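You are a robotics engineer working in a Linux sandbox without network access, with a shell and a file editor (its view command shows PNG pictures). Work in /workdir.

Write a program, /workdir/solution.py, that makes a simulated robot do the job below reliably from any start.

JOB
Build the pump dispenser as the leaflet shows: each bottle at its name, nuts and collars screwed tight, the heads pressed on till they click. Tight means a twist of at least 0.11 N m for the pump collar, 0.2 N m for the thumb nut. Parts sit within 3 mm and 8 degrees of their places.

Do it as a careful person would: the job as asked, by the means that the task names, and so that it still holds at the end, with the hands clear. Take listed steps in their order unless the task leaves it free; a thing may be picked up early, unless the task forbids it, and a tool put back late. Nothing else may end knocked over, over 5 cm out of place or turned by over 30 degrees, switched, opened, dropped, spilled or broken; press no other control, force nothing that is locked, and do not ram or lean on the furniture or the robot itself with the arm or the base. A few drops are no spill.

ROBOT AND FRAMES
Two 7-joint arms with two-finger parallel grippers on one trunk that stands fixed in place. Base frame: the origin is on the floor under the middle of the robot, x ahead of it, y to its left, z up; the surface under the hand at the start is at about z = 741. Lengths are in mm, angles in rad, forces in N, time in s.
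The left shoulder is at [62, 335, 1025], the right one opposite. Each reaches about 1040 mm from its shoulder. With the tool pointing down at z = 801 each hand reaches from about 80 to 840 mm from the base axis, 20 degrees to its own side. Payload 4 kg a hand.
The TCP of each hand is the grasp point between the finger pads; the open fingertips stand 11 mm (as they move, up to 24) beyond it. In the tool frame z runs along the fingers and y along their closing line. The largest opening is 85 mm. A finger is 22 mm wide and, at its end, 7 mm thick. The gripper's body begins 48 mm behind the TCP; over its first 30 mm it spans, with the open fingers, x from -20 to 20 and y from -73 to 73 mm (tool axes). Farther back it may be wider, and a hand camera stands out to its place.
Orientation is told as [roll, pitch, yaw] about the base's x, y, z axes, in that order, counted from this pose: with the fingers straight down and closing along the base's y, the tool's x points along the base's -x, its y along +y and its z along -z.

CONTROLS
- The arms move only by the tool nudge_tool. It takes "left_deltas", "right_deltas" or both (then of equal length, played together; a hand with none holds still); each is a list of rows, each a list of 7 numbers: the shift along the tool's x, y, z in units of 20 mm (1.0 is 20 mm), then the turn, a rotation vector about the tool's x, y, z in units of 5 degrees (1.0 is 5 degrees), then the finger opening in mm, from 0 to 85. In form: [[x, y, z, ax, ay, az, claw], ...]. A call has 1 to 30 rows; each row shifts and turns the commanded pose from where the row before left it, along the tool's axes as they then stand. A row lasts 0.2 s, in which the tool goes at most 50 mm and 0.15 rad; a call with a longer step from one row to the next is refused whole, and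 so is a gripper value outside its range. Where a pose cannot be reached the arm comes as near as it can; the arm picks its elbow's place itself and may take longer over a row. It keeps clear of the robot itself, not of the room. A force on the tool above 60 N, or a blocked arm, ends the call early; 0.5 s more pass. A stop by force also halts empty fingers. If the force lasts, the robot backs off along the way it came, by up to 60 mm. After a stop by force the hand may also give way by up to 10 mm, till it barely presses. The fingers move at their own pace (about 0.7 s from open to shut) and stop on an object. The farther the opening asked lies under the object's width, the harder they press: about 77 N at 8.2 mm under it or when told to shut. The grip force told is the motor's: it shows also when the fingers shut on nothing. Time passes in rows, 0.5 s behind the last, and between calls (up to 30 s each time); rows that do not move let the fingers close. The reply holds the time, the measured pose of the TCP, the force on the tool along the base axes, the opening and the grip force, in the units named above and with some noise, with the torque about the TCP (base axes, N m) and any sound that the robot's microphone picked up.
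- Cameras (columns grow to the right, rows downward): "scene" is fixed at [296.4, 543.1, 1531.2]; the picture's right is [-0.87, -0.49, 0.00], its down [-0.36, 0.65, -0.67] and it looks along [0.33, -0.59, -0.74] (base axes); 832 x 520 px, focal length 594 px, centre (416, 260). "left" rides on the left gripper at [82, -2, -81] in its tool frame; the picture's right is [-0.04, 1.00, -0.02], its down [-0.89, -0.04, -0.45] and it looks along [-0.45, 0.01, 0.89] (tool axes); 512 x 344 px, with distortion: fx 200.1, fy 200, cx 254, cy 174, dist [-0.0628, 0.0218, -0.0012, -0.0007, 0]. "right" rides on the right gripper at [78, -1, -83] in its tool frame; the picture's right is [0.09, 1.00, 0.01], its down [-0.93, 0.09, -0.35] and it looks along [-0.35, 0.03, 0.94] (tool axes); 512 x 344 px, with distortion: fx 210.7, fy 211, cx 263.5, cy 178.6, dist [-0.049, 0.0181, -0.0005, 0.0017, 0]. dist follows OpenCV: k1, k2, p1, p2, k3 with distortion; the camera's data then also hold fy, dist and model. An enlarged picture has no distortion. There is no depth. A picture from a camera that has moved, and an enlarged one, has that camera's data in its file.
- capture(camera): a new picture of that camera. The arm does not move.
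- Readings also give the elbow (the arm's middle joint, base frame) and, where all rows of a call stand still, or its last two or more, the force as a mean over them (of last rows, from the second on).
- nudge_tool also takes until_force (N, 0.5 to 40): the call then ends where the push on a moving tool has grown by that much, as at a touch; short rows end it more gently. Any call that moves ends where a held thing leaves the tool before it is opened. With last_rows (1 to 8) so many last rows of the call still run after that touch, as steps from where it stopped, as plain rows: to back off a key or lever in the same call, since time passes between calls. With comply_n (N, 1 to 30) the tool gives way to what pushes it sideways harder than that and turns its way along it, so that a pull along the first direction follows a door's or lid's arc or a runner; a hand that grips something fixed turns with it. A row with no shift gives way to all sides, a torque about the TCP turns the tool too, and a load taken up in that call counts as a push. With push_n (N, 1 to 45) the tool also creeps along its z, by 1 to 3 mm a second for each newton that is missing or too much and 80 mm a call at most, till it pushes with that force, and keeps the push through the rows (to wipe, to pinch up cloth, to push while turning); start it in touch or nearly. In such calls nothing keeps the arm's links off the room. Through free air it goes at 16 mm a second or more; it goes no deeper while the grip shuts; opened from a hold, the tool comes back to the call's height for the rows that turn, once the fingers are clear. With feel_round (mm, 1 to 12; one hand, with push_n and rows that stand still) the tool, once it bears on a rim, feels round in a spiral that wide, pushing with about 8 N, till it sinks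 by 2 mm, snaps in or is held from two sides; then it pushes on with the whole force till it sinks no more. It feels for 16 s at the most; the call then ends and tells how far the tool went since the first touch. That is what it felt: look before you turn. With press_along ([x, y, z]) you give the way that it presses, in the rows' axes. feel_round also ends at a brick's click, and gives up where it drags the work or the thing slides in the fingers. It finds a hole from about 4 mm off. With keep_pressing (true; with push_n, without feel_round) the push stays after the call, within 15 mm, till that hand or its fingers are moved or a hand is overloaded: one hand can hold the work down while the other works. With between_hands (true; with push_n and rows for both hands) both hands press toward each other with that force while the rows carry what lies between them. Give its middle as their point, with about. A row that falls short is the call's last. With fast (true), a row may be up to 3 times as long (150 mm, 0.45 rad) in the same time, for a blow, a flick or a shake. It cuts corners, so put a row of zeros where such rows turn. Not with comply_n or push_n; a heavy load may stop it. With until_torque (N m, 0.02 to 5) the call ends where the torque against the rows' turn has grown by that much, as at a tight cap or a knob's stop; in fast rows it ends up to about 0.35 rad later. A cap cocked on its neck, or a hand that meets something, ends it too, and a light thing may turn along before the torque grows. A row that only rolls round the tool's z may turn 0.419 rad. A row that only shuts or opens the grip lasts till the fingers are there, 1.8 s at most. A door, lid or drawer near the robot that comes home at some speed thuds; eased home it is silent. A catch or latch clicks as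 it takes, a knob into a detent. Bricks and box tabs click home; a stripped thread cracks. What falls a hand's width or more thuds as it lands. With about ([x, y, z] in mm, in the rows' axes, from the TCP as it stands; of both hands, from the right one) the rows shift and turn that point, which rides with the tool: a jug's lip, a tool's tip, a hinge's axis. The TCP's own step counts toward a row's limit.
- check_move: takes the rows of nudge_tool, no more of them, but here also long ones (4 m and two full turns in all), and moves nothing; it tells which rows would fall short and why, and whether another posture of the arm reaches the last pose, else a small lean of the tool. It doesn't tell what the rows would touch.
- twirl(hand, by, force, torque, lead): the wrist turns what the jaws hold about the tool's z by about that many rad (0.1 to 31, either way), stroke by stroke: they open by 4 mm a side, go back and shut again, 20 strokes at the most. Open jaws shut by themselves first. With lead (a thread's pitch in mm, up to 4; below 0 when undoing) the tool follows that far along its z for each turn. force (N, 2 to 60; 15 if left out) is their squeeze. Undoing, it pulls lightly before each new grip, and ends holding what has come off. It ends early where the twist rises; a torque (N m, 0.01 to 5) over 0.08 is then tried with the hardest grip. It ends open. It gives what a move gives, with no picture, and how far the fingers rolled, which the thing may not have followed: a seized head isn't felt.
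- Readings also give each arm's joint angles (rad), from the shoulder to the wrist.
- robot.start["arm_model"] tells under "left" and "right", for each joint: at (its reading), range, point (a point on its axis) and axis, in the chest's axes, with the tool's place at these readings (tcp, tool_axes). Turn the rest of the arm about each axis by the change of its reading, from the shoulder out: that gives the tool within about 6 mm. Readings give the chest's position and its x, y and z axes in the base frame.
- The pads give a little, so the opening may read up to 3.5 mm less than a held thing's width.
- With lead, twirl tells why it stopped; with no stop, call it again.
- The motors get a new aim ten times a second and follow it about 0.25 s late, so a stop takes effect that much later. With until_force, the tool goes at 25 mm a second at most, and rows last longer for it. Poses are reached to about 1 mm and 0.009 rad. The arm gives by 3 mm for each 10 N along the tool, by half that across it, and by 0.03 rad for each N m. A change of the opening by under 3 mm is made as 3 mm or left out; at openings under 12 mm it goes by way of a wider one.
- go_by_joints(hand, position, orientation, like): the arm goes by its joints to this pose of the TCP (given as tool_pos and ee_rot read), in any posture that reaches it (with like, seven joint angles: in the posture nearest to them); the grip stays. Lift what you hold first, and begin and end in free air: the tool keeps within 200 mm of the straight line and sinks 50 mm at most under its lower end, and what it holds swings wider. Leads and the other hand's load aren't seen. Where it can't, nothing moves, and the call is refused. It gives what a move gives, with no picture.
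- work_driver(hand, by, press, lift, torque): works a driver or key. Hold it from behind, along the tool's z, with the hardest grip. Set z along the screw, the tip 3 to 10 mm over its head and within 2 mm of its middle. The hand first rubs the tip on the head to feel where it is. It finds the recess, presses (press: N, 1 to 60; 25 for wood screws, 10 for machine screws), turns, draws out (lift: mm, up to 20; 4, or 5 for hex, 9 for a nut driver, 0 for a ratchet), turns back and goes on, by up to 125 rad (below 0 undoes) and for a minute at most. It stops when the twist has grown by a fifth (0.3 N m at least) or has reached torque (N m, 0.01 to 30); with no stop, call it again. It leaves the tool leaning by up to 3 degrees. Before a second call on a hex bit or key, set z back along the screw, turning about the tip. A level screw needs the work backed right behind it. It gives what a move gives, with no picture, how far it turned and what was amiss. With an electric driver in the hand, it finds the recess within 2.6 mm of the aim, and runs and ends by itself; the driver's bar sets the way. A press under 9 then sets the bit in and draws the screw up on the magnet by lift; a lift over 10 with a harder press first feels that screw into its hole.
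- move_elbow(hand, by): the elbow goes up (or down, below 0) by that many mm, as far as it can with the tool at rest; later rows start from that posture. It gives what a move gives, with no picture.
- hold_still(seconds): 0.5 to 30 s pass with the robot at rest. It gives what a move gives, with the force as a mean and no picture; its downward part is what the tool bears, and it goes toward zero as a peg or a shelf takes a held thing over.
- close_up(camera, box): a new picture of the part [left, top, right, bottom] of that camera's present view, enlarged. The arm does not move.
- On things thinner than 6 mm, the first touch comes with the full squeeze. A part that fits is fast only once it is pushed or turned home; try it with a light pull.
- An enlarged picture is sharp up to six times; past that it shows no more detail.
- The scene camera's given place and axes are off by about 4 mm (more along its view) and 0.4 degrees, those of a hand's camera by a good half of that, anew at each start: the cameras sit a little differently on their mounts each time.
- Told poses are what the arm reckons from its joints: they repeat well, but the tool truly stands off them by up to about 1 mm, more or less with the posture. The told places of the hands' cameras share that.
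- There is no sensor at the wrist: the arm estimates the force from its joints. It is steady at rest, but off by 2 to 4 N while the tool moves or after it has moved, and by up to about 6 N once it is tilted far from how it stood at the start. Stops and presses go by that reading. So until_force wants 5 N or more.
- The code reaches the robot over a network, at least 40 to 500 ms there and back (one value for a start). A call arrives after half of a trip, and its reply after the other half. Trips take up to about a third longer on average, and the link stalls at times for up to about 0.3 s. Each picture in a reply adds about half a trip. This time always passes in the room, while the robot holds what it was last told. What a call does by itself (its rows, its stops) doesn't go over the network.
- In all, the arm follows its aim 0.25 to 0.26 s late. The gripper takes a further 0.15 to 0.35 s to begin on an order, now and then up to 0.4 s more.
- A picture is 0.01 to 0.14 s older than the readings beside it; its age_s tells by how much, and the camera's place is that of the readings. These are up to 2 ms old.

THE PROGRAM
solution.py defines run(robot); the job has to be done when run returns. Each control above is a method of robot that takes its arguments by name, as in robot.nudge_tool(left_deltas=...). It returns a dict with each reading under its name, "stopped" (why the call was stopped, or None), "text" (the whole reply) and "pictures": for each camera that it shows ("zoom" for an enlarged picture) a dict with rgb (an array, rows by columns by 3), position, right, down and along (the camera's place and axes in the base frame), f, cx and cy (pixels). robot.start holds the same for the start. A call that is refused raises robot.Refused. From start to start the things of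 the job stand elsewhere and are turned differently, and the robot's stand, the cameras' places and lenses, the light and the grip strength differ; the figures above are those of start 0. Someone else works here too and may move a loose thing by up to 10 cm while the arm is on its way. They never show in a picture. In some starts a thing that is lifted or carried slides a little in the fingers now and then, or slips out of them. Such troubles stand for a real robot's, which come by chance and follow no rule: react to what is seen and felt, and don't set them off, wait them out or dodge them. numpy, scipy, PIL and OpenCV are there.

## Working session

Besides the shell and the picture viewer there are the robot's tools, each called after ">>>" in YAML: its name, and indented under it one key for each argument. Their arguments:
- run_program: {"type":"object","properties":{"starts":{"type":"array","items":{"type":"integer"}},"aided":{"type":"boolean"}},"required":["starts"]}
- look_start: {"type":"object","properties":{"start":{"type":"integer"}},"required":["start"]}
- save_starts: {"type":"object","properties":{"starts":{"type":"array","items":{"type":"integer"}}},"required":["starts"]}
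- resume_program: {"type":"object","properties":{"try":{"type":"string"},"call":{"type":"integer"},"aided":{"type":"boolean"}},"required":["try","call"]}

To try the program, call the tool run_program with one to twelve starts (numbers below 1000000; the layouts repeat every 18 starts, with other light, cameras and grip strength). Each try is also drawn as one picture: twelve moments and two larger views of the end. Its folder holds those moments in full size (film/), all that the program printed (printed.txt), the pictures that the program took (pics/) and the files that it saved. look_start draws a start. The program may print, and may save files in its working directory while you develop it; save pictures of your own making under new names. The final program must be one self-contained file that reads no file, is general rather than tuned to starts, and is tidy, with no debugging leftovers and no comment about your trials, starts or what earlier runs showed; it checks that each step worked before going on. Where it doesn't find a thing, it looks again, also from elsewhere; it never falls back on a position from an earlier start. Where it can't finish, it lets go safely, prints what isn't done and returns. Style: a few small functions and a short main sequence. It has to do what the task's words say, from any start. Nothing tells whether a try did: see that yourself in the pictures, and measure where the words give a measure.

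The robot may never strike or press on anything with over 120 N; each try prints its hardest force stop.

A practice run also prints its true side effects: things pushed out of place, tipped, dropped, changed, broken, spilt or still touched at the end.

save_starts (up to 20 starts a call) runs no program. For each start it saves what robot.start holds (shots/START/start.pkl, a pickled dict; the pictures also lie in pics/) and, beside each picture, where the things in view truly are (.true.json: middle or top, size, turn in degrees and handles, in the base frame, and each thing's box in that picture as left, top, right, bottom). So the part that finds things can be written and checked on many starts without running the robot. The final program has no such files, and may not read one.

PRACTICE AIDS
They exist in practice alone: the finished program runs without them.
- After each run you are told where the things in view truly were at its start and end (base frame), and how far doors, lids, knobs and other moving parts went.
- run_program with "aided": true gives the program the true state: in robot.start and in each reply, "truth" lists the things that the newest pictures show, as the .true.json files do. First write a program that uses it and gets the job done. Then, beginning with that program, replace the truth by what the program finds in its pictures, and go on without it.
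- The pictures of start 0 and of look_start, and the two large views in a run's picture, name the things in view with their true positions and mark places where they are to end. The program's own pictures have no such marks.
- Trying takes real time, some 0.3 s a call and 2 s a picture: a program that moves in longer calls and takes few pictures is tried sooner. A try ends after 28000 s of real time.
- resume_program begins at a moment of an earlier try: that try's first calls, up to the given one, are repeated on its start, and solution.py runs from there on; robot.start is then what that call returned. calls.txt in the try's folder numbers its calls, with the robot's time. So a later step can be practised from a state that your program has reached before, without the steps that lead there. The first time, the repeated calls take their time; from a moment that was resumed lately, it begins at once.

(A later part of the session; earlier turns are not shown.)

```bash
cd /workdir && ls -la . src dev && cat src/a_geometry.py src/b_shapes.py
```

```text
.:
total 76
drwxr-xr-x  9 agent agent  4096 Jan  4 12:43 .
drwxr-xr-x 22 root  root   4096 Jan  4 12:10 ..
drwxr-xr-x  2 agent agent  4096 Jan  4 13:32 data
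drwxr-xr-x  2 agent agent  4096 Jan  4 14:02 dev
drwxr-xr-x  2 agent agent  4096 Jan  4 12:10 pics
drwxr-xr-x 35 agent agent  4096 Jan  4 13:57 runs
drwxr-xr-x 38 agent agent  4096 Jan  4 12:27 shots
-rw-r--r--  1 agent agent 33733 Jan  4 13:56 solution.py
drwxr-xr-x  2 agent agent  4096 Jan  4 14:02 src
drwxr-xr-x  3 agent agent  4096 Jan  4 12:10 start0

dev:
total 74896
drwxr-xr-x 2 agent agent     4096 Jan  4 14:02 .
drwxr-xr-x 9 agent agent     4096 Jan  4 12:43 ..
-rw-r--r-- 1 agent agent     1023 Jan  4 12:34 an1.py
-rw-r--r-- 1 agent agent     2670 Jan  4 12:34 an2.py
-rw-r--r-- 1 agent agent     1567 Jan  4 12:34 an3.py
-rw-r--r-- 1 agent agent     2796 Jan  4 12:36 arm0.py
-rw-r--r-- 1 agent agent     2130 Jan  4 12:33 base0.py
-rw-r--r-- 1 agent agent 27413889 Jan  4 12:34 cal0.pkl
-rw-r--r-- 1 agent agent      831 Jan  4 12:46 e1.py
-rw-r--r-- 1 agent agent      867 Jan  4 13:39 e10.py
-rw-r--r-- 1 agent agent     1307 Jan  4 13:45 e11.py
-rw-r--r-- 1 agent agent     1700 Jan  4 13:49 e12.py
-rw-r--r-- 1 agent agent     1662 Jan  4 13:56 e13.py
-rw-r--r-- 1 agent agent     1011 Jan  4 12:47 e2.py
-rw-r--r-- 1 agent agent      284 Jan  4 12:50 e3.py
-rw-r--r-- 1 agent agent     1429 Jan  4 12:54 e4.py
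-rw-r--r-- 1 agent agent      990 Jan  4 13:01 e5.py
-rw-r--r-- 1 agent agent      855 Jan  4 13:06 e6.py
-rw-r--r-- 1 agent agent     1988 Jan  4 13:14 e7.py
-rw-r--r-- 1 agent agent     1998 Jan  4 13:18 e8.py
-rw-r--r-- 1 agent agent     1029 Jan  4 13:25 e9.py
-rwxr-xr-x 1 agent agent      109 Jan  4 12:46 exp.sh
-rw-r--r-- 1 agent agent     1487 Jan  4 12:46 exp11.py
-rw-r--r-- 1 agent agent     1374 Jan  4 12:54 exp_base.py
-rw-r--r-- 1 agent agent 49126838 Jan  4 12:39 geo0.pkl
-rw-r--r-- 1 agent agent      457 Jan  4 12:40 geo0E.pkl
-rw-r--r-- 1 agent agent     1898 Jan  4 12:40 geo1.py
-rw-r--r-- 1 agent agent     3172 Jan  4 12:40 geo2.py
-rw-r--r-- 1 agent agent     1610 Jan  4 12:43 lib.py
-rw-r--r-- 1 agent agent      814 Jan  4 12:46 mkexp.py
-rw-r--r-- 1 agent agent      755 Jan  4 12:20 mont.py
-rw-r--r-- 1 agent agent      803 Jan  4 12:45 plan_view.py
-rw-r--r-- 1 agent agent     2006 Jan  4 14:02 sim_plan.py
-rw-r--r-- 1 agent agent     1069 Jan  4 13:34 t1.py
-rw-r--r-- 1 agent agent     1206 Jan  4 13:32 t2.py
-rw-r--r-- 1 agent agent      926 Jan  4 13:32 t3.py
-rw-r--r-- 1 agent agent      468 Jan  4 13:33 t4.py
-rw-r--r-- 1 agent agent      645 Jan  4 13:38 t5.py
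-rw-r--r-- 1 agent agent      236 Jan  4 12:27 tr.py

src:
total 68
drwxr-xr-x 2 agent agent 4096 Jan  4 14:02 .
drwxr-xr-x 9 agent agent 4096 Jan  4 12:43 ..
-rw-r--r-- 1 agent agent 1569 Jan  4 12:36 a_geometry.py
-rw-r--r-- 1 agent agent 9770 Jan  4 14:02 b_shapes.py
-rw-r--r-- 1 agent agent 4500 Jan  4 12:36 c_views.py
-rw-r--r-- 1 agent agent 3990 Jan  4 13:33 d_fit.py
-rw-r--r-- 1 agent agent 8344 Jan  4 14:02 e_find.py
-rw-r--r-- 1 agent agent 6505 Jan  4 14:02 f_arm.py
-rw-r--r-- 1 agent agent 9189 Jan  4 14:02 g_plan.py
"""Builds the pump dispenser: bottles, locking bar, thumb nuts, pumps, collars and heads.

Poses are 4 x 4 matrices in the base frame, lengths are in mm and angles in rad.
"""
import itertools
from collections import namedtuple
from functools import lru_cache

import cv2
import numpy as np
from scipy.optimize import least_squares
from scipy.spatial.transform import Rotation


class Trouble(Exception):
    """A step did not work out; it may be tried again."""


# ---------------------------------------------------------------- poses

def frame(at=(0, 0, 0), turn=(0, 0, 0)):
    pose = np.eye(4)
    pose[:3, :3], pose[:3, 3] = Rotation.from_rotvec(turn).as_matrix(), at
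    return pose


def upright(at, yaw=0.0):
    return frame(at, (0, 0, yaw))


def hand_pose(at, yaw, tilt=0.0):
    """Fingers down, the camera on the side `yaw`, the fingertips swung that way by `tilt`."""
    return upright(at, yaw) @ frame(turn=(0, -tilt, 0)) @ frame(turn=(np.pi, 0, 0))


def shifted(pose, by):
    return frame(by) @ pose


def raised(pose, by):
    return shifted(pose, (0, 0, by))


def apply(pose, points):
    return np.asarray(points, float) @ pose[:3, :3].T + pose[:3, 3]


def turn_of(pose):
    return Rotation.from_matrix(pose[:3, :3]).as_rotvec()


def heading(vector):
    return np.arctan2(vector[1], vector[0])


def wrapped(angle):
    return (angle + np.pi) % (2 * np.pi) - np.pi


def length(vectors):
    return np.linalg.norm(vectors, axis=-1)


def unit(vectors):
    return vectors / (length(vectors)[..., None] + 1e-12)


inverse = np.linalg.inv


# ---------------------------------------------------------------- shapes

Prism = namedtuple("Prism", "x y half_x half_y corner low high")
# solids take up room; rims are level outlines, the plainest first; sides show upright contours
Shape = namedtuple("Shape", "solids rims sides")


def disc(radius, low, high=None, x=0, y=0):
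    return Prism(x, y, radius, radius, radius, low, low if high is None else high)


def block(half_x, half_y, low, high=None, x=0, y=0, corner=0):
    return Prism(x, y, half_x, half_y, corner, low, low if high is None else high)


POCKETS, POSTS, RACK_HOLES = (-60, 0, 60), (-116, 116), (-48, 0, 48)
TAGS = [block(18.1, 5, 14, x=x, y=-34.2) for x in POCKETS]
COLUMNS = [disc(radius, low, high, x=x) for x in POSTS for radius, low, high in ((6.5, 14, 108.5), (3, 108.5, 128.3))]
BAR_FACE = [block(132, 19, 8)] + [disc(13, 8, x=x) for x in POCKETS] + [disc(3.7, 8, x=x) for x in POSTS]
SHAPES = {
    "stand": Shape([block(135, 42.5, 0, 13), block(88.6, 24.6, 13, 28)] + COLUMNS,
                   TAGS + [block(135, 42.5, 13, corner=1)]
                   + [block(*size, x=x) for x in POCKETS for size in ((28.6, 24.6, 30), (23.6, 19.6, 28))]
                   + [disc(radius, z, x=x) for x in POSTS for radius, z in ((6.5, 108.5), (2, 129.3))], COLUMNS),
    "bottle": Shape([block(23, 19, 0, 93, corner=2.5), disc(11.7, 93, 119.2)],
                    [disc(8.7, 119.2), disc(11.7, 119.5), block(22.7, 18.7, 93, corner=2.5)],
                    [block(23, 19, 2, 91, corner=2.5), disc(11.8, 95, 119)]),
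    "bar": Shape([block(132, 19, 0, 8)], BAR_FACE + [block(132, 19, 0)], []),
    "nut": Shape([disc(13.5, 4, 13.7), disc(8, 0, 4)],
                 [disc(13.1, 14), disc(3.75, 14), disc(13.4, 4)], [disc(13.5, 4, 13.5)]),
    "pump": Shape([disc(2.5, 0, 70), disc(7.5, 62, 97), disc(11.5, 97, 98.4), disc(6, 98, 118), disc(3.5, 118, 124.2)],
                  [disc(11.5, 98.4), disc(6, 118), disc(3.3, 124.4)], [disc(6, 99, 117.5), disc(3.5, 118.5, 124)]),
    "collar": Shape([disc(16.5, 0, 20.6)], [disc(16.45, 20.6), disc(7.25, 21), disc(16.5, 0)], [disc(16.5, 0, 20)]),
    "head": Shape([disc(11.4, 0, 14), disc(9.5, 14, 16), block(2.4, 13, 5, 11.5, y=-23)],
                  [disc(9.5, 16), disc(11.4, 14), block(2.4, 11.5, 11.5, y=-23)], []),
    "rack": Shape([block(80, 19.5, 0, 109), block(80, 32, 0, 6)], [], []),
    "leaflet": Shape([block(200, 150, -200, 0, y=150)], [], []),
}


@lru_cache(maxsize=None)
def outline(prism, spacing):
    """Points along a prism's lower outline, and the outward normals there."""
    points, normals = [], []
    core = np.array([prism.half_x, prism.half_y, 0]) - [prism.corner, prism.corner, 0]
    for quarter in range(4):
        out, along = np.round(upright((0, 0, 0), quarter * np.pi / 2)[:3, :2].T)
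        count = int(np.ceil(abs(core @ along) / spacing))
        for t in (np.arange(count) * 2 + 1) / max(count, 1) - 1:
            points.append(core * (out + t * along))
            normals.append(out)
        count = int(np.ceil(np.sqrt(prism.corner) * 5 / spacing))
        for angle in (np.arange(count) + 0.5) / max(count, 1) * np.pi / 2:
            points.append(core * (out + along))
            normals.append(out * np.cos(angle) + along * np.sin(angle))
    normals = np.array(normals)
    return points + normals * prism.corner + [prism.x, prism.y, prism.low], normals


@lru_cache(maxsize=None)
def skin(kind):
    """Points all round a shape."""
    return np.vstack([outline(solid, 3.0)[0] + (0, 0, z) for solid in SHAPES[kind].solids
                      for z in np.linspace(0, solid.high - solid.low, int(solid.high - solid.low) // 12 + 2)])


def distance_to(prisms, points):
    """Signed distance from points to the nearest of some prisms."""
    nearest = np.full(points.shape[:-1], np.inf)
    for p in prisms:
        x = abs(points[..., 0] - p.x) - p.half_x + p.corner
        y = abs(points[..., 1] - p.y) - p.half_y + p.corner
        z = abs(points[..., 2] - (p.low + p.high) / 2) - (p.high - p.low) / 2
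        across = np.where((x > 0) & (y > 0), np.hypot(x, y), np.maximum(x, y)) - p.corner
        nearest = np.minimum(nearest, np.where((across > 0) & (z > 0), np.hypot(across, z), np.maximum(across, z)))
    return nearest


class Thing(namedtuple("Thing", "kind pose scale")):
    """A shape at a pose. All parts of one kit share their scale."""

    @property
    def at(self):
        return self.pose[:3, 3]

    @property
    def yaw(self):
        return heading(self.pose[:, 0])

    @property
    def middle(self):
        return self.point((0, 0, skin(self.kind)[:, 2].max() / 2))

    @property
    def lean(self):
        return np.arccos(np.clip(self.pose[2, 2], -1, 1))

    def posed(self, pose):
        return self._replace(pose=pose)

    def turned(self, yaw):
        return self.posed(upright(self.middle, yaw) @ shifted(self.pose, -self.middle))

    def point(self, local):
        return apply(self.pose, np.multiply(local, self.scale))

    def distance(self, points):
        local = (points - self.at) @ self.pose[:3, :3] / self.scale
        return distance_to(SHAPES[self.kind].solids, local) * self.scale

    def gap(self, points, limit=30.0):
        """For each row of points the distance of the nearest, or `limit` if that is less."""
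        local = (points - self.at) @ self.pose[:3, :3] / self.scale
        near = ((local > skin(self.kind).min(0) - limit) & (local < skin(self.kind).max(0) + limit)).all(-1)
        gaps = np.full(near.shape, float(limit))
        gaps[near] = distance_to(SHAPES[self.kind].solids, local[near]) * self.scale
        return gaps.min(-1, initial=limit)

    def edges(self, eye, others=(), spacing=2.0):
        """Points on the edges that can be seen from `eye` and the edges' directions, in the shape's frame."""
        shape, eye_here = SHAPES[self.kind], apply(inverse(self.pose), eye) / self.scale
        points, ways = [], []
        for rim in shape.rims:
            along, normals = outline(rim, spacing)
            points.append(along)
            ways.append(np.cross((0, 0, 1), normals))
        for side in shape.sides:
            along, normals = outline(side._replace(corner=max(side.corner, 0.1)), 0.5)
            facing = ((eye_here - along) * normals).sum(1) > 0
            rise = np.outer(np.arange(spacing / 2, side.high - side.low, spacing * 1.5), (0, 0, 1))
            for foot in along[facing != np.roll(facing, 1)]:
                points.append(foot + rise)
                ways.append(unit(rise))
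        points, ways = np.vstack(points), np.vstack(ways)
        spots = self.point(points)
        sight = spots[:, None] + unit(eye - spots)[:, None] * (np.arange(1, 24)[:, None] ** 1.6 * 0.8)
        seen = self.distance(sight).min(1) > -0.3
        for other in others:
            seen &= other.distance(sight[:, 1:]).min(1) > 0.5
        return points[seen], ways[seen]


def fingertip(opening):
    """How far the fingertips stand beyond the TCP."""
    return np.sqrt(57.15 ** 2 - (opening / 2 - 6) ** 2) - 33


def hand_boxes(opening):
    """The hand as boxes in the tool frame, by two opposite corners. Its camera sees the first five."""
    tip, gap = fingertip(opening), opening / 2
    finger = [((-11, gap, tip - 42), (11, gap + 8, tip)), ((-15, gap - 2, tip - 72), (15, gap + 30, tip - 40))]
    body = [((-20, -73, -100), (20, 73, -48)), ((-42, -44, -340), (42, 44, -92)), ((-58, -21, -120), (-30, 21, -78)),
            ((64, -24, -118), (108, 24, -74)), ((40, -46, -170), (76, 46, -135))]
    return np.array(finger + [np.multiply(box, (1, -1, 1)) for box in finger] + body)


@lru_cache(maxsize=None)
def hand_points(opening):
    """Points all round the hand in the tool frame, with a margin that grows away from the fingertips."""
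    points = []
    for box in hand_boxes(opening):
        spacing, margin = (np.interp(box[1, 2], (-90, -20, 0), values) for values in ((18, 11, 5), (6, 1, 0)))
        low, high = box.min(0) - margin, box.max(0) + margin
        grid = np.array(list(itertools.product(*(np.linspace(a, b, int((b - a) / spacing) + 2)
                                                 for a, b in zip(low, high)))))
        points.append(grid[((grid == low) | (grid == high)).any(1)])
    return np.vstack(points)


# ---------------------------------------------------------------- the kit

# places, seat: where the part ends on the stand; stroke: how far above that it rests before it is screwed or
# pressed; entry: how far above that it is free; width, floor: where the fingers hold it and how low they may go;
# sides: from which sides, in degrees, the camera may look on; turns: the yaws that it may end with
Part = namedtuple("Part", "places seat stroke entry width floor sides turns")
ANY = tuple(range(0, 360, 15))
PARTS = {
    "bottle": Part(POCKETS, 14, 0, 16, 23.6, 98, ANY, (0, 180)),
    "bar": Part((0,), 108.5, 0, 25.5, 38, 0.5, (0, 180), (0, 180)),
    "nut": Part(POSTS, 116.5, 6.3, 6.5, 27, 2, ANY, ANY),
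    "pump": Part(POCKETS, 37, 0, 97, 12, 101.5, ANY, ANY),
    "collar": Part(POCKETS, 117.5, 10.2, 34.3, 33, 6, ANY, ANY),
    "head": Part(POCKETS, 152.6, 6.6, 3, 22.8, 2, (70, 80, 90, 100, 110, 250, 260, 270, 280, 290), (0,)),
}
Thread = namedtuple("Thread", "pitch tight")
THREADS = {"nut": Thread(1.0, 0.2), "collar": Thread(3.0, 0.11)}


def grip_on(thing, side, tilt, shallow=0.0):
    """The tool's pose in the frame of a part that it holds."""
    part = PARTS[thing.kind]
    tip = apply(upright((0, 0, 0), side), (6 * np.sin(tilt), 0, part.floor * thing.scale + 11 * abs(np.sin(tilt))))
    return hand_pose(tip, side, tilt) @ frame((0, 0, -fingertip(width_of(thing)) - shallow))


def width_of(thing):
    return round(PARTS[thing.kind].width * thing.scale)
```

```bash
cd /workdir && cat src/c_views.py src/d_fit.py src/e_find.py
```

```text
# ---------------------------------------------------------------- pictures

class View:
    """A picture without distortion, with the camera's pose and what the hand hides in it."""

    def __init__(self, picture, mount_error):
        self.told = np.eye(4)
        self.told[:3] = np.transpose([picture[k] for k in ("right", "down", "along", "position")])
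        self.pose = self.told @ mount_error
        self.f, self.middle = picture["f"], np.array([picture["cx"], picture["cy"]]) - 0.5
        self.rgb = np.asarray(picture["rgb"], np.uint8)
        self.open = np.ones(self.rgb.shape[:2], np.uint8)
        if "dist" in picture:
            self.straighten(picture["fy"], np.asarray(picture["dist"], float))
        self.tone = cv2.GaussianBlur(np.sqrt(self.rgb.astype(np.float32) + 4), (0, 0), 0.7)

    def straighten(self, fy, dist):
        cx, cy = self.middle
        lens, plain = ([[self.f, 0, cx], [0, f, cy], [0, 0, 1]] for f in (fy, self.f))
        maps = cv2.initUndistortRectifyMap(np.array(lens), dist, None, np.array(plain),
                                           self.open.shape[::-1], cv2.CV_32FC1)
        self.rgb = cv2.remap(self.rgb, *maps, cv2.INTER_CUBIC, borderMode=cv2.BORDER_REPLICATE)
        self.open = cv2.remap(self.open, *maps, cv2.INTER_NEAREST)

    @property
    def eye(self):
        return self.pose[:3, 3]

    def project(self, points):
        local = (points - self.eye) @ self.pose[:3, :3]
        return self.middle + self.f * local[..., :2] / np.maximum(local[..., 2:], 1e-3)

    def hide(self, points):
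        hull = cv2.convexHull(np.clip(self.project(points), -9e3, 9e3).astype(np.int32))
        cv2.fillConvexPoly(self.open, hull, 0)

    def shows(self, pixels):
        return sample(self.open, pixels, cv2.INTER_NEAREST, cv2.BORDER_CONSTANT) > 0


def sample(image, pixels, how=cv2.INTER_LINEAR, border=cv2.BORDER_REPLICATE):
    grid = np.clip(pixels, -9e3, 9e3).astype(np.float32).reshape(len(pixels), -1, 2)
    return cv2.remap(image, grid, None, how, borderMode=border).reshape(pixels.shape[:-1] + image.shape[2:])


def features(view):
    """Rays, in the camera's frame, to the marked spots of a picture, and what these look like."""
    sift = cv2.SIFT_create(1500, contrastThreshold=0.008, enable_precise_upscale=True)
    spots, looks = sift.detectAndCompute(cv2.cvtColor(view.rgb, cv2.COLOR_RGB2GRAY),
                                         cv2.erode(view.open, np.ones((9, 9))))
    flat = (np.array([spot.pt for spot in spots]) - view.middle) / view.f
    return unit(np.c_[flat, np.ones(len(flat))]), looks


def shared_spots(views):
    """For each spot seen twice: the numbers of the two views, and the two rays."""
    found = [features(view) for view in views]
    numbers, rays = [], []
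    for i, j in itertools.combinations(range(len(views)), 2):
        if length(views[i].eye - views[j].eye) > 30:
            for best, second in cv2.BFMatcher().knnMatch(found[i][1], found[j][1], k=2):
                if best.distance < 0.8 * second.distance:
                    numbers.append((i, j))
                    rays.append((found[i][0][best.queryIdx], found[j][0][best.trainIdx]))
    return np.array(numbers), np.array(rays)


def crossings(cameras, numbers, rays):
    """Where each pair of rays meets, and by what angle the two miss each other."""
    a, b = np.einsum("nkij,nkj->kni", cameras[numbers][..., :3, :3], rays)
    eyes = cameras[numbers][..., :3, 3]
    base, across = eyes[:, 1] - eyes[:, 0], np.cross(a, b)
    miss = (across * base).sum(1) / np.hypot(length(np.cross(a, base)), length(np.cross(b, base)))
    far = (np.cross(base, b) * across).sum(1) / (across ** 2).sum(1)
    return eyes[:, 0] + far[:, None] * a, miss


def calibrate(views):
    """The error of a hand camera's told pose, and the points in the room that its views share."""
    told = np.array([view.told for view in views])
    numbers, rays = shared_spots(views)
    points, miss = crossings(told, numbers, rays)
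    good = (abs(miss) < 0.03) & (abs(points[:, 2] - 830) < 170)
    numbers, rays = numbers[good], rays[good]

    def misfit(x):
        miss = crossings(told @ frame(x[:3], x[3:] / 500), numbers, rays)[1]
        return np.r_[miss / 0.0012, x / 10]

    x = least_squares(misfit, np.zeros(6), loss="soft_l1").x
    x = least_squares(misfit, x, loss="cauchy").x
    error = frame(x[:3], x[3:] / 500)
    points, miss = crossings(told @ error, numbers, rays)
    return error, points[abs(miss) < 0.002]


# ---------------------------------------------------------------- fitting shapes to edges

def edge_normals(view, thing, points, ways):
    """Pixels of edge points, the edges' normals in the picture, and the size of a pixel there."""
    spots = thing.point(points)
    pixels = view.project(spots)
    along = unit(view.project(thing.point(points + 0.1 * ways)) - pixels)
    return pixels, along[:, ::-1] * (1, -1), abs((spots - view.eye) @ view.pose[:3, 2]) / view.f


def match_edges(view, thing, points, ways, reach):
    """The edge points that have an edge of the picture within `reach` mm: points, pixels, normals, tolerances."""
    pixels, normals, grain = edge_normals(view, thing, points, ways)
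    span = min(max(reach / np.median(grain), 1.5), 40)
    steps = np.arange(-span - 1, span + 1.1, 0.5)
    line = pixels[:, None] + steps[:, None] * normals[:, None]
    slopes = [sample(view.tone, line + 0.75 * way[:, None]) - sample(view.tone, line - 0.75 * way[:, None])
              for way in (normals, normals[:, ::-1] * (1, -1))]
    across, along = length(slopes[0]), length(slopes[1])
    before, here, after = across[:, :-2], across[:, 1:-1], across[:, 2:]
    peak = (here > before) & (here >= after) & (here > 0.25) & (here > 2 * along[:, 1:-1])
    merit = (peak & view.shows(line[:, 1:-1])) * here / (here + 1) * np.exp(-1.5 * (steps[1:-1] / span) ** 2)
    rows = np.flatnonzero(merit.max(1) > 0)
    best = merit[rows].argmax(1)
    a, b, c = before[rows, best], here[rows, best], after[rows, best]
    found = pixels[rows] + normals[rows] * (steps[best + 1] + 0.25 * (a - c) / (a - 2 * b + c))[:, None]
    return points[rows], found, normals[rows], np.hypot(0.3, reach / 6 / grain[rows])


def edge_misfit(view, thing, matches):
    points, found, normals, tolerance = matches
    return ((view.project(thing.point(points)) - found) * normals).sum(1) / tolerance


def improve(misfit, x, trust):
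    """A few robust Gauss-Newton steps on unknowns that are expected to be about 1 in size."""
    miss = misfit(x)
    slope = np.transpose([(misfit(x + step) - miss) / 0.01 for step in np.eye(len(x)) * 0.01])
    change = np.zeros(len(x))
    for _ in range(4):
        weighted = slope.T * trust / (1 + (miss + slope @ change) ** 2 / 2)
        change = -np.linalg.solve(weighted @ slope + np.eye(len(x)), weighted @ miss + x)
    return x + change


def shown_edges(view, thing, others):
    points, ways = thing.edges(view.eye, others)
    shown = view.shows(view.project(thing.point(points))) if len(points) else []
    return points[shown], ways[shown]


def fit(thing, views, freedom, reach=3.0, others=(), axes=None):
    """Moves a thing onto the edges in the views. Gives it and the share of its edges that were found.

    `freedom` tells how far it may be off: in mm along and in degrees about the `axes`, and in percent of its size.
    """
    axes = upright(thing.middle) if axes is None else axes
    freedom = np.diag(freedom)[:, np.flatnonzero(freedom)]

    def varied(x):
        shift, turn, growth = np.split(freedom @ x, (3, 6))
        pose = axes @ frame(shift, np.radians(turn)) @ inverse(axes) @ thing.pose
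        return Thing(thing.kind, pose, thing.scale * (1 + growth[0] / 100))

    def misfit(x):
        moved = varied(x)
        return np.concatenate([edge_misfit(view, moved, match) for view, match in matches])

    x = np.zeros(freedom.shape[1])
    for reaches in np.geomspace(reach, 0.7, 6).reshape(2, 3):
        edges = [(view, *shown_edges(view, varied(x), others)) for view in views]
        edges = [edge for edge in edges if len(edge[1]) > 12]
        for reach in reaches:
            matches = [(view, match_edges(view, varied(x), points, ways, reach)) for view, points, ways in edges]
            if sum(len(match[0]) for _, match in matches) < 10:
                return thing, 0.0
            x = improve(misfit, x, 0.2)
    return varied(x), (abs(misfit(x)) < 2.5).sum() / sum(len(edge[1]) for edge in edges)


# ---------------------------------------------------------------- finding things

GRAIN = 2.0
AREA = np.mgrid[300:1000:GRAIN, -640:640:GRAIN, 0:1][:, :, :, 0].transpose(1, 2, 0)
LOOSE = (4, 4, 4, 4, 4, 6, 0)
ROUND = ("nut", "pump", "collar")


def seen_from_above(view, z):
    """The picture laid on the level z, and how good a view it gives of each spot."""
    spots = AREA + (0, 0, z)
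    pixels = view.project(spots)
    shown = cv2.erode(view.shows(pixels).astype(np.uint8), np.ones((5, 5)))
    return sample(view.tone, pixels), (shown * np.maximum(unit(view.eye - spots)[..., 2], 0) ** 4).astype(np.float32)


def table_height(views):
    """The level on which the grain of the table agrees best between the views."""
    def agreement(z):
        grains = []
        for view in views:
            tone, weight = seen_from_above(view, z)
            grain = tone[..., 1] - cv2.blur(tone[..., 1], (9, 9))
            grains.append(grain * weight * (cv2.blur(abs(grain), (11, 11)) < 0.15))
        return (np.sum(grains, 0) ** 2).sum() / np.square(grains).sum()

    rough = max(np.arange(717, 766, 6), key=agreement)
    return float(max(rough + np.arange(-3, 4, 1.5), key=agreement))


def edge_field(tone):
    """The direction of edges as a doubled angle, of length 1 where they are clear."""
    x, y = (cv2.Sobel(tone, cv2.CV_32F, *order, scale=1 / 8) for order in ((1, 0), (0, 1)))
    xx, yy, xy = (x * x).sum(2), (y * y).sum(2), (x * y).sum(2)
    return np.dstack([xx - yy, 2 * xy]) / (xx + yy + 0.15)[..., None]


def doubled(normals):
    return np.stack([normals[:, 0] ** 2 - normals[:, 1] ** 2, 2 * normals[:, 0] * normals[:, 1]], 1)


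def sightings(samples, views):
    """Yields the samples, which lie at one spot, shifted to where the views suggest; the likeliest first."""
    first = samples[0]
    points, ways = first.edges(first.middle + (0, 0, 1000))
    heights = first.point(points)[:, 2]
    level = heights[0] if first.lean < 0.1 else np.sort(heights)[len(heights) // 2]
    points, ways = points[abs(heights - level) < 6], ways[abs(heights - level) < 6]
    layers = [seen_from_above(view, level) for view in views]
    field = sum(edge_field(tone) * weight[..., None] for tone, weight in layers)
    field /= sum(weight for _, weight in layers)[..., None] + 0.05
    best, which = np.full(field.shape[:2], -1.0), np.zeros(field.shape[:2], int)
    for number, thing in enumerate(samples):
        cells = np.round((thing.point(points) - thing.middle)[:, :2] / GRAIN).astype(int)
        normals = unit((ways @ thing.pose[:2, :3].T) * (1, -1))
        half = abs(cells).max(0)
        stencil = np.zeros((*(2 * half + 1), 2), np.float32)
        np.add.at(stencil, tuple((cells + half).T), doubled(normals) / len(cells))
        score = sum(cv2.filter2D(field[..., i], -1, stencil[..., i], borderType=cv2.BORDER_CONSTANT) for i in (0, 1))
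        which[score > best] = number
        best = np.maximum(best, score)
    while best.max() > 0.05:
        cell = np.unravel_index(best.argmax(), best.shape)
        thing = samples[which[cell]]
        yield thing.posed(shifted(thing.pose, AREA[cell] - thing.middle * (1, 1, 0)))
        cv2.circle(best, (int(cell[1]), int(cell[0])), int(16 / GRAIN), -1, -1)


def facing(views, thing, others=(), count=5):
    """The views that show a thing best."""
    spot = thing.point([(0, 0, SHAPES[thing.kind].rims[0].low)])
    views = [view for view in views if view.shows(view.project(spot))[0]
             and all(other.gap(np.linspace(spot[0], view.eye, 40)[1:]) > 0 for other in others)]
    return sorted(views, key=lambda view: length((view.eye - spot[0]) * (2, 2, 1)) / view.f)[:count]


def best_guess(guesses, views, spread, others=()):
    """Of the guesses, each shifted about on the level, the one that lies best on the views' edges."""
    steps = np.linspace(-spread, spread, int(spread) // 2 * 2 + 1)
    shifts = np.array(list(itertools.product(steps, steps, [0])))
    scores = np.zeros((len(guesses), len(shifts)))
    counts = np.full((len(guesses), 1), 10.0)
    for view in views:
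        blur = max(0.3, 0.5 * view.f / length(view.eye - guesses[0].at))
        field = edge_field(cv2.GaussianBlur(view.tone, (0, 0), blur) * max(1, blur))
        for number, guess in enumerate(guesses):
            points, ways = shown_edges(view, guess, others)
            if len(points):
                normals = edge_normals(view, guess, points, ways)[1]
                found = sample(field, view.project(guess.point(points) + shifts[:, None]))
                scores[number] += (found * doubled(normals)).sum((1, 2))
                counts[number] += len(points)
    number, shift = np.unravel_index((scores / counts).argmax(), scores.shape)
    return guesses[number].posed(shifted(guesses[number].pose, shifts[shift])), (scores / counts).max()


def recognise(guess, views, spread, swing, others=()):
    """The thing within `spread` mm and `swing` degrees of the guess, and the share of its edges that were found."""
    turns = guess.kind not in ROUND or abs(guess.pose[2, 2]) < 0.9
    step = 200 / np.ptp(guess.point(skin(guess.kind))[:, :2], axis=0).max()
    yaws = np.radians(step * np.arange(-int(swing / step), swing / step)) if turns else [0]
    thing = best_guess([guess.turned(yaw) for yaw in yaws], views, spread, others)[0]
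    return fit(thing, views, LOOSE if guess.kind == "bar" else (4, 4, 0, 0, 0, 6 * turns, 0), 2.5, others)


def overlap(one, other):
    """Whether the middle of one thing lies in, over or under the other."""
    plumb = np.outer(np.arange(-100, 100, 3), (0, 0, 1))
    return min(other.gap(one.middle + plumb), one.gap(other.middle + plumb)) < 2


def find(sample, views, count, taken, around=None):
    """Up to `count` things that rest as the sample does, away from the things `taken`: pairs of thing and share."""
    full = {"head": 360, "bar": 180}.get(sample.kind, 1) if abs(sample.pose[2, 2]) > 0.9 else 360
    step = 400 / np.ptp(sample.point(skin(sample.kind))[:, :2], axis=0).max()
    guesses = (guess for guess in sightings([sample.turned(yaw) for yaw in np.radians(np.arange(0, full, step))], views)
               if (around is None or length((guess.middle - around)[:2]) < 170)
               and not any(overlap(guess, thing) for thing in taken) and len(facing(views, guess, taken)) > 1)
    swing = {"head": 180, "bottle": 90}.get(sample.kind, 4) if abs(sample.pose[2, 2]) > 0.9 else 8
    found = []
    for thing, share in sorted((recognise(guess, facing(views, guess, taken), 2, swing, taken)
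                                for guess in itertools.islice(guesses, 2 * count + 3)), key=lambda pair: -pair[1]):
        if not any(overlap(thing, other) for other, _ in found):
            found.append((thing, share))
    return found[:count]


def find_stand(views):
    """The stand, whose foot and size also give the table's height and the kit's scale."""
    level = table_height(views)
    guess = next(sightings([Thing("stand", upright((0, 0, level), yaw), scale) for scale in np.arange(0.9, 1.11, 0.025)
                            for yaw in np.radians(np.arange(-160, -19, 2))], views))
    return fit(guess, facing(views, guess, count=10), (4, 4, 3, 0, 0, 3, 3), 4)


def find_leaflet(points):
    """The leaflet is the plane that holds most of the marked points above the table."""
    corners = points[np.random.default_rng(0).permuted(np.tile(np.arange(len(points)), (300, 1)), axis=1)[:, :3]]
    normals = unit(np.cross(corners[:, 1] - corners[:, 0], corners[:, 2] - corners[:, 0]) + 1e-6)
    on_plane = abs(((points - corners[:, :1]) * normals[:, None]).sum(2)) < 3
    points = points[on_plane[on_plane.sum(1).argmax()]]
    normal = np.linalg.svd(points - points.mean(0), full_matrices=False)[2][2]
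    normal *= np.sign(normal[2])
    pose = upright(points.mean(0), heading(normal) + np.pi / 2) @ frame(turn=(np.arccos(normal[2]), 0, 0))
    low, high = np.percentile(apply(inverse(pose), points), (0.5, 99.5), axis=0)
    return Thing("leaflet", pose @ frame(((low[0] + high[0]) / 2, low[1] - 20, 0)), (high[0] - low[0] + 70) / 400)


def colour(views, spots):
    """The usual tone of some spots in the views."""
    tones = [sample(view.tone, pixels)[view.shows(pixels)] for view in views for pixels in [view.project(spots)]]
    return np.median(np.vstack(tones), 0)
```

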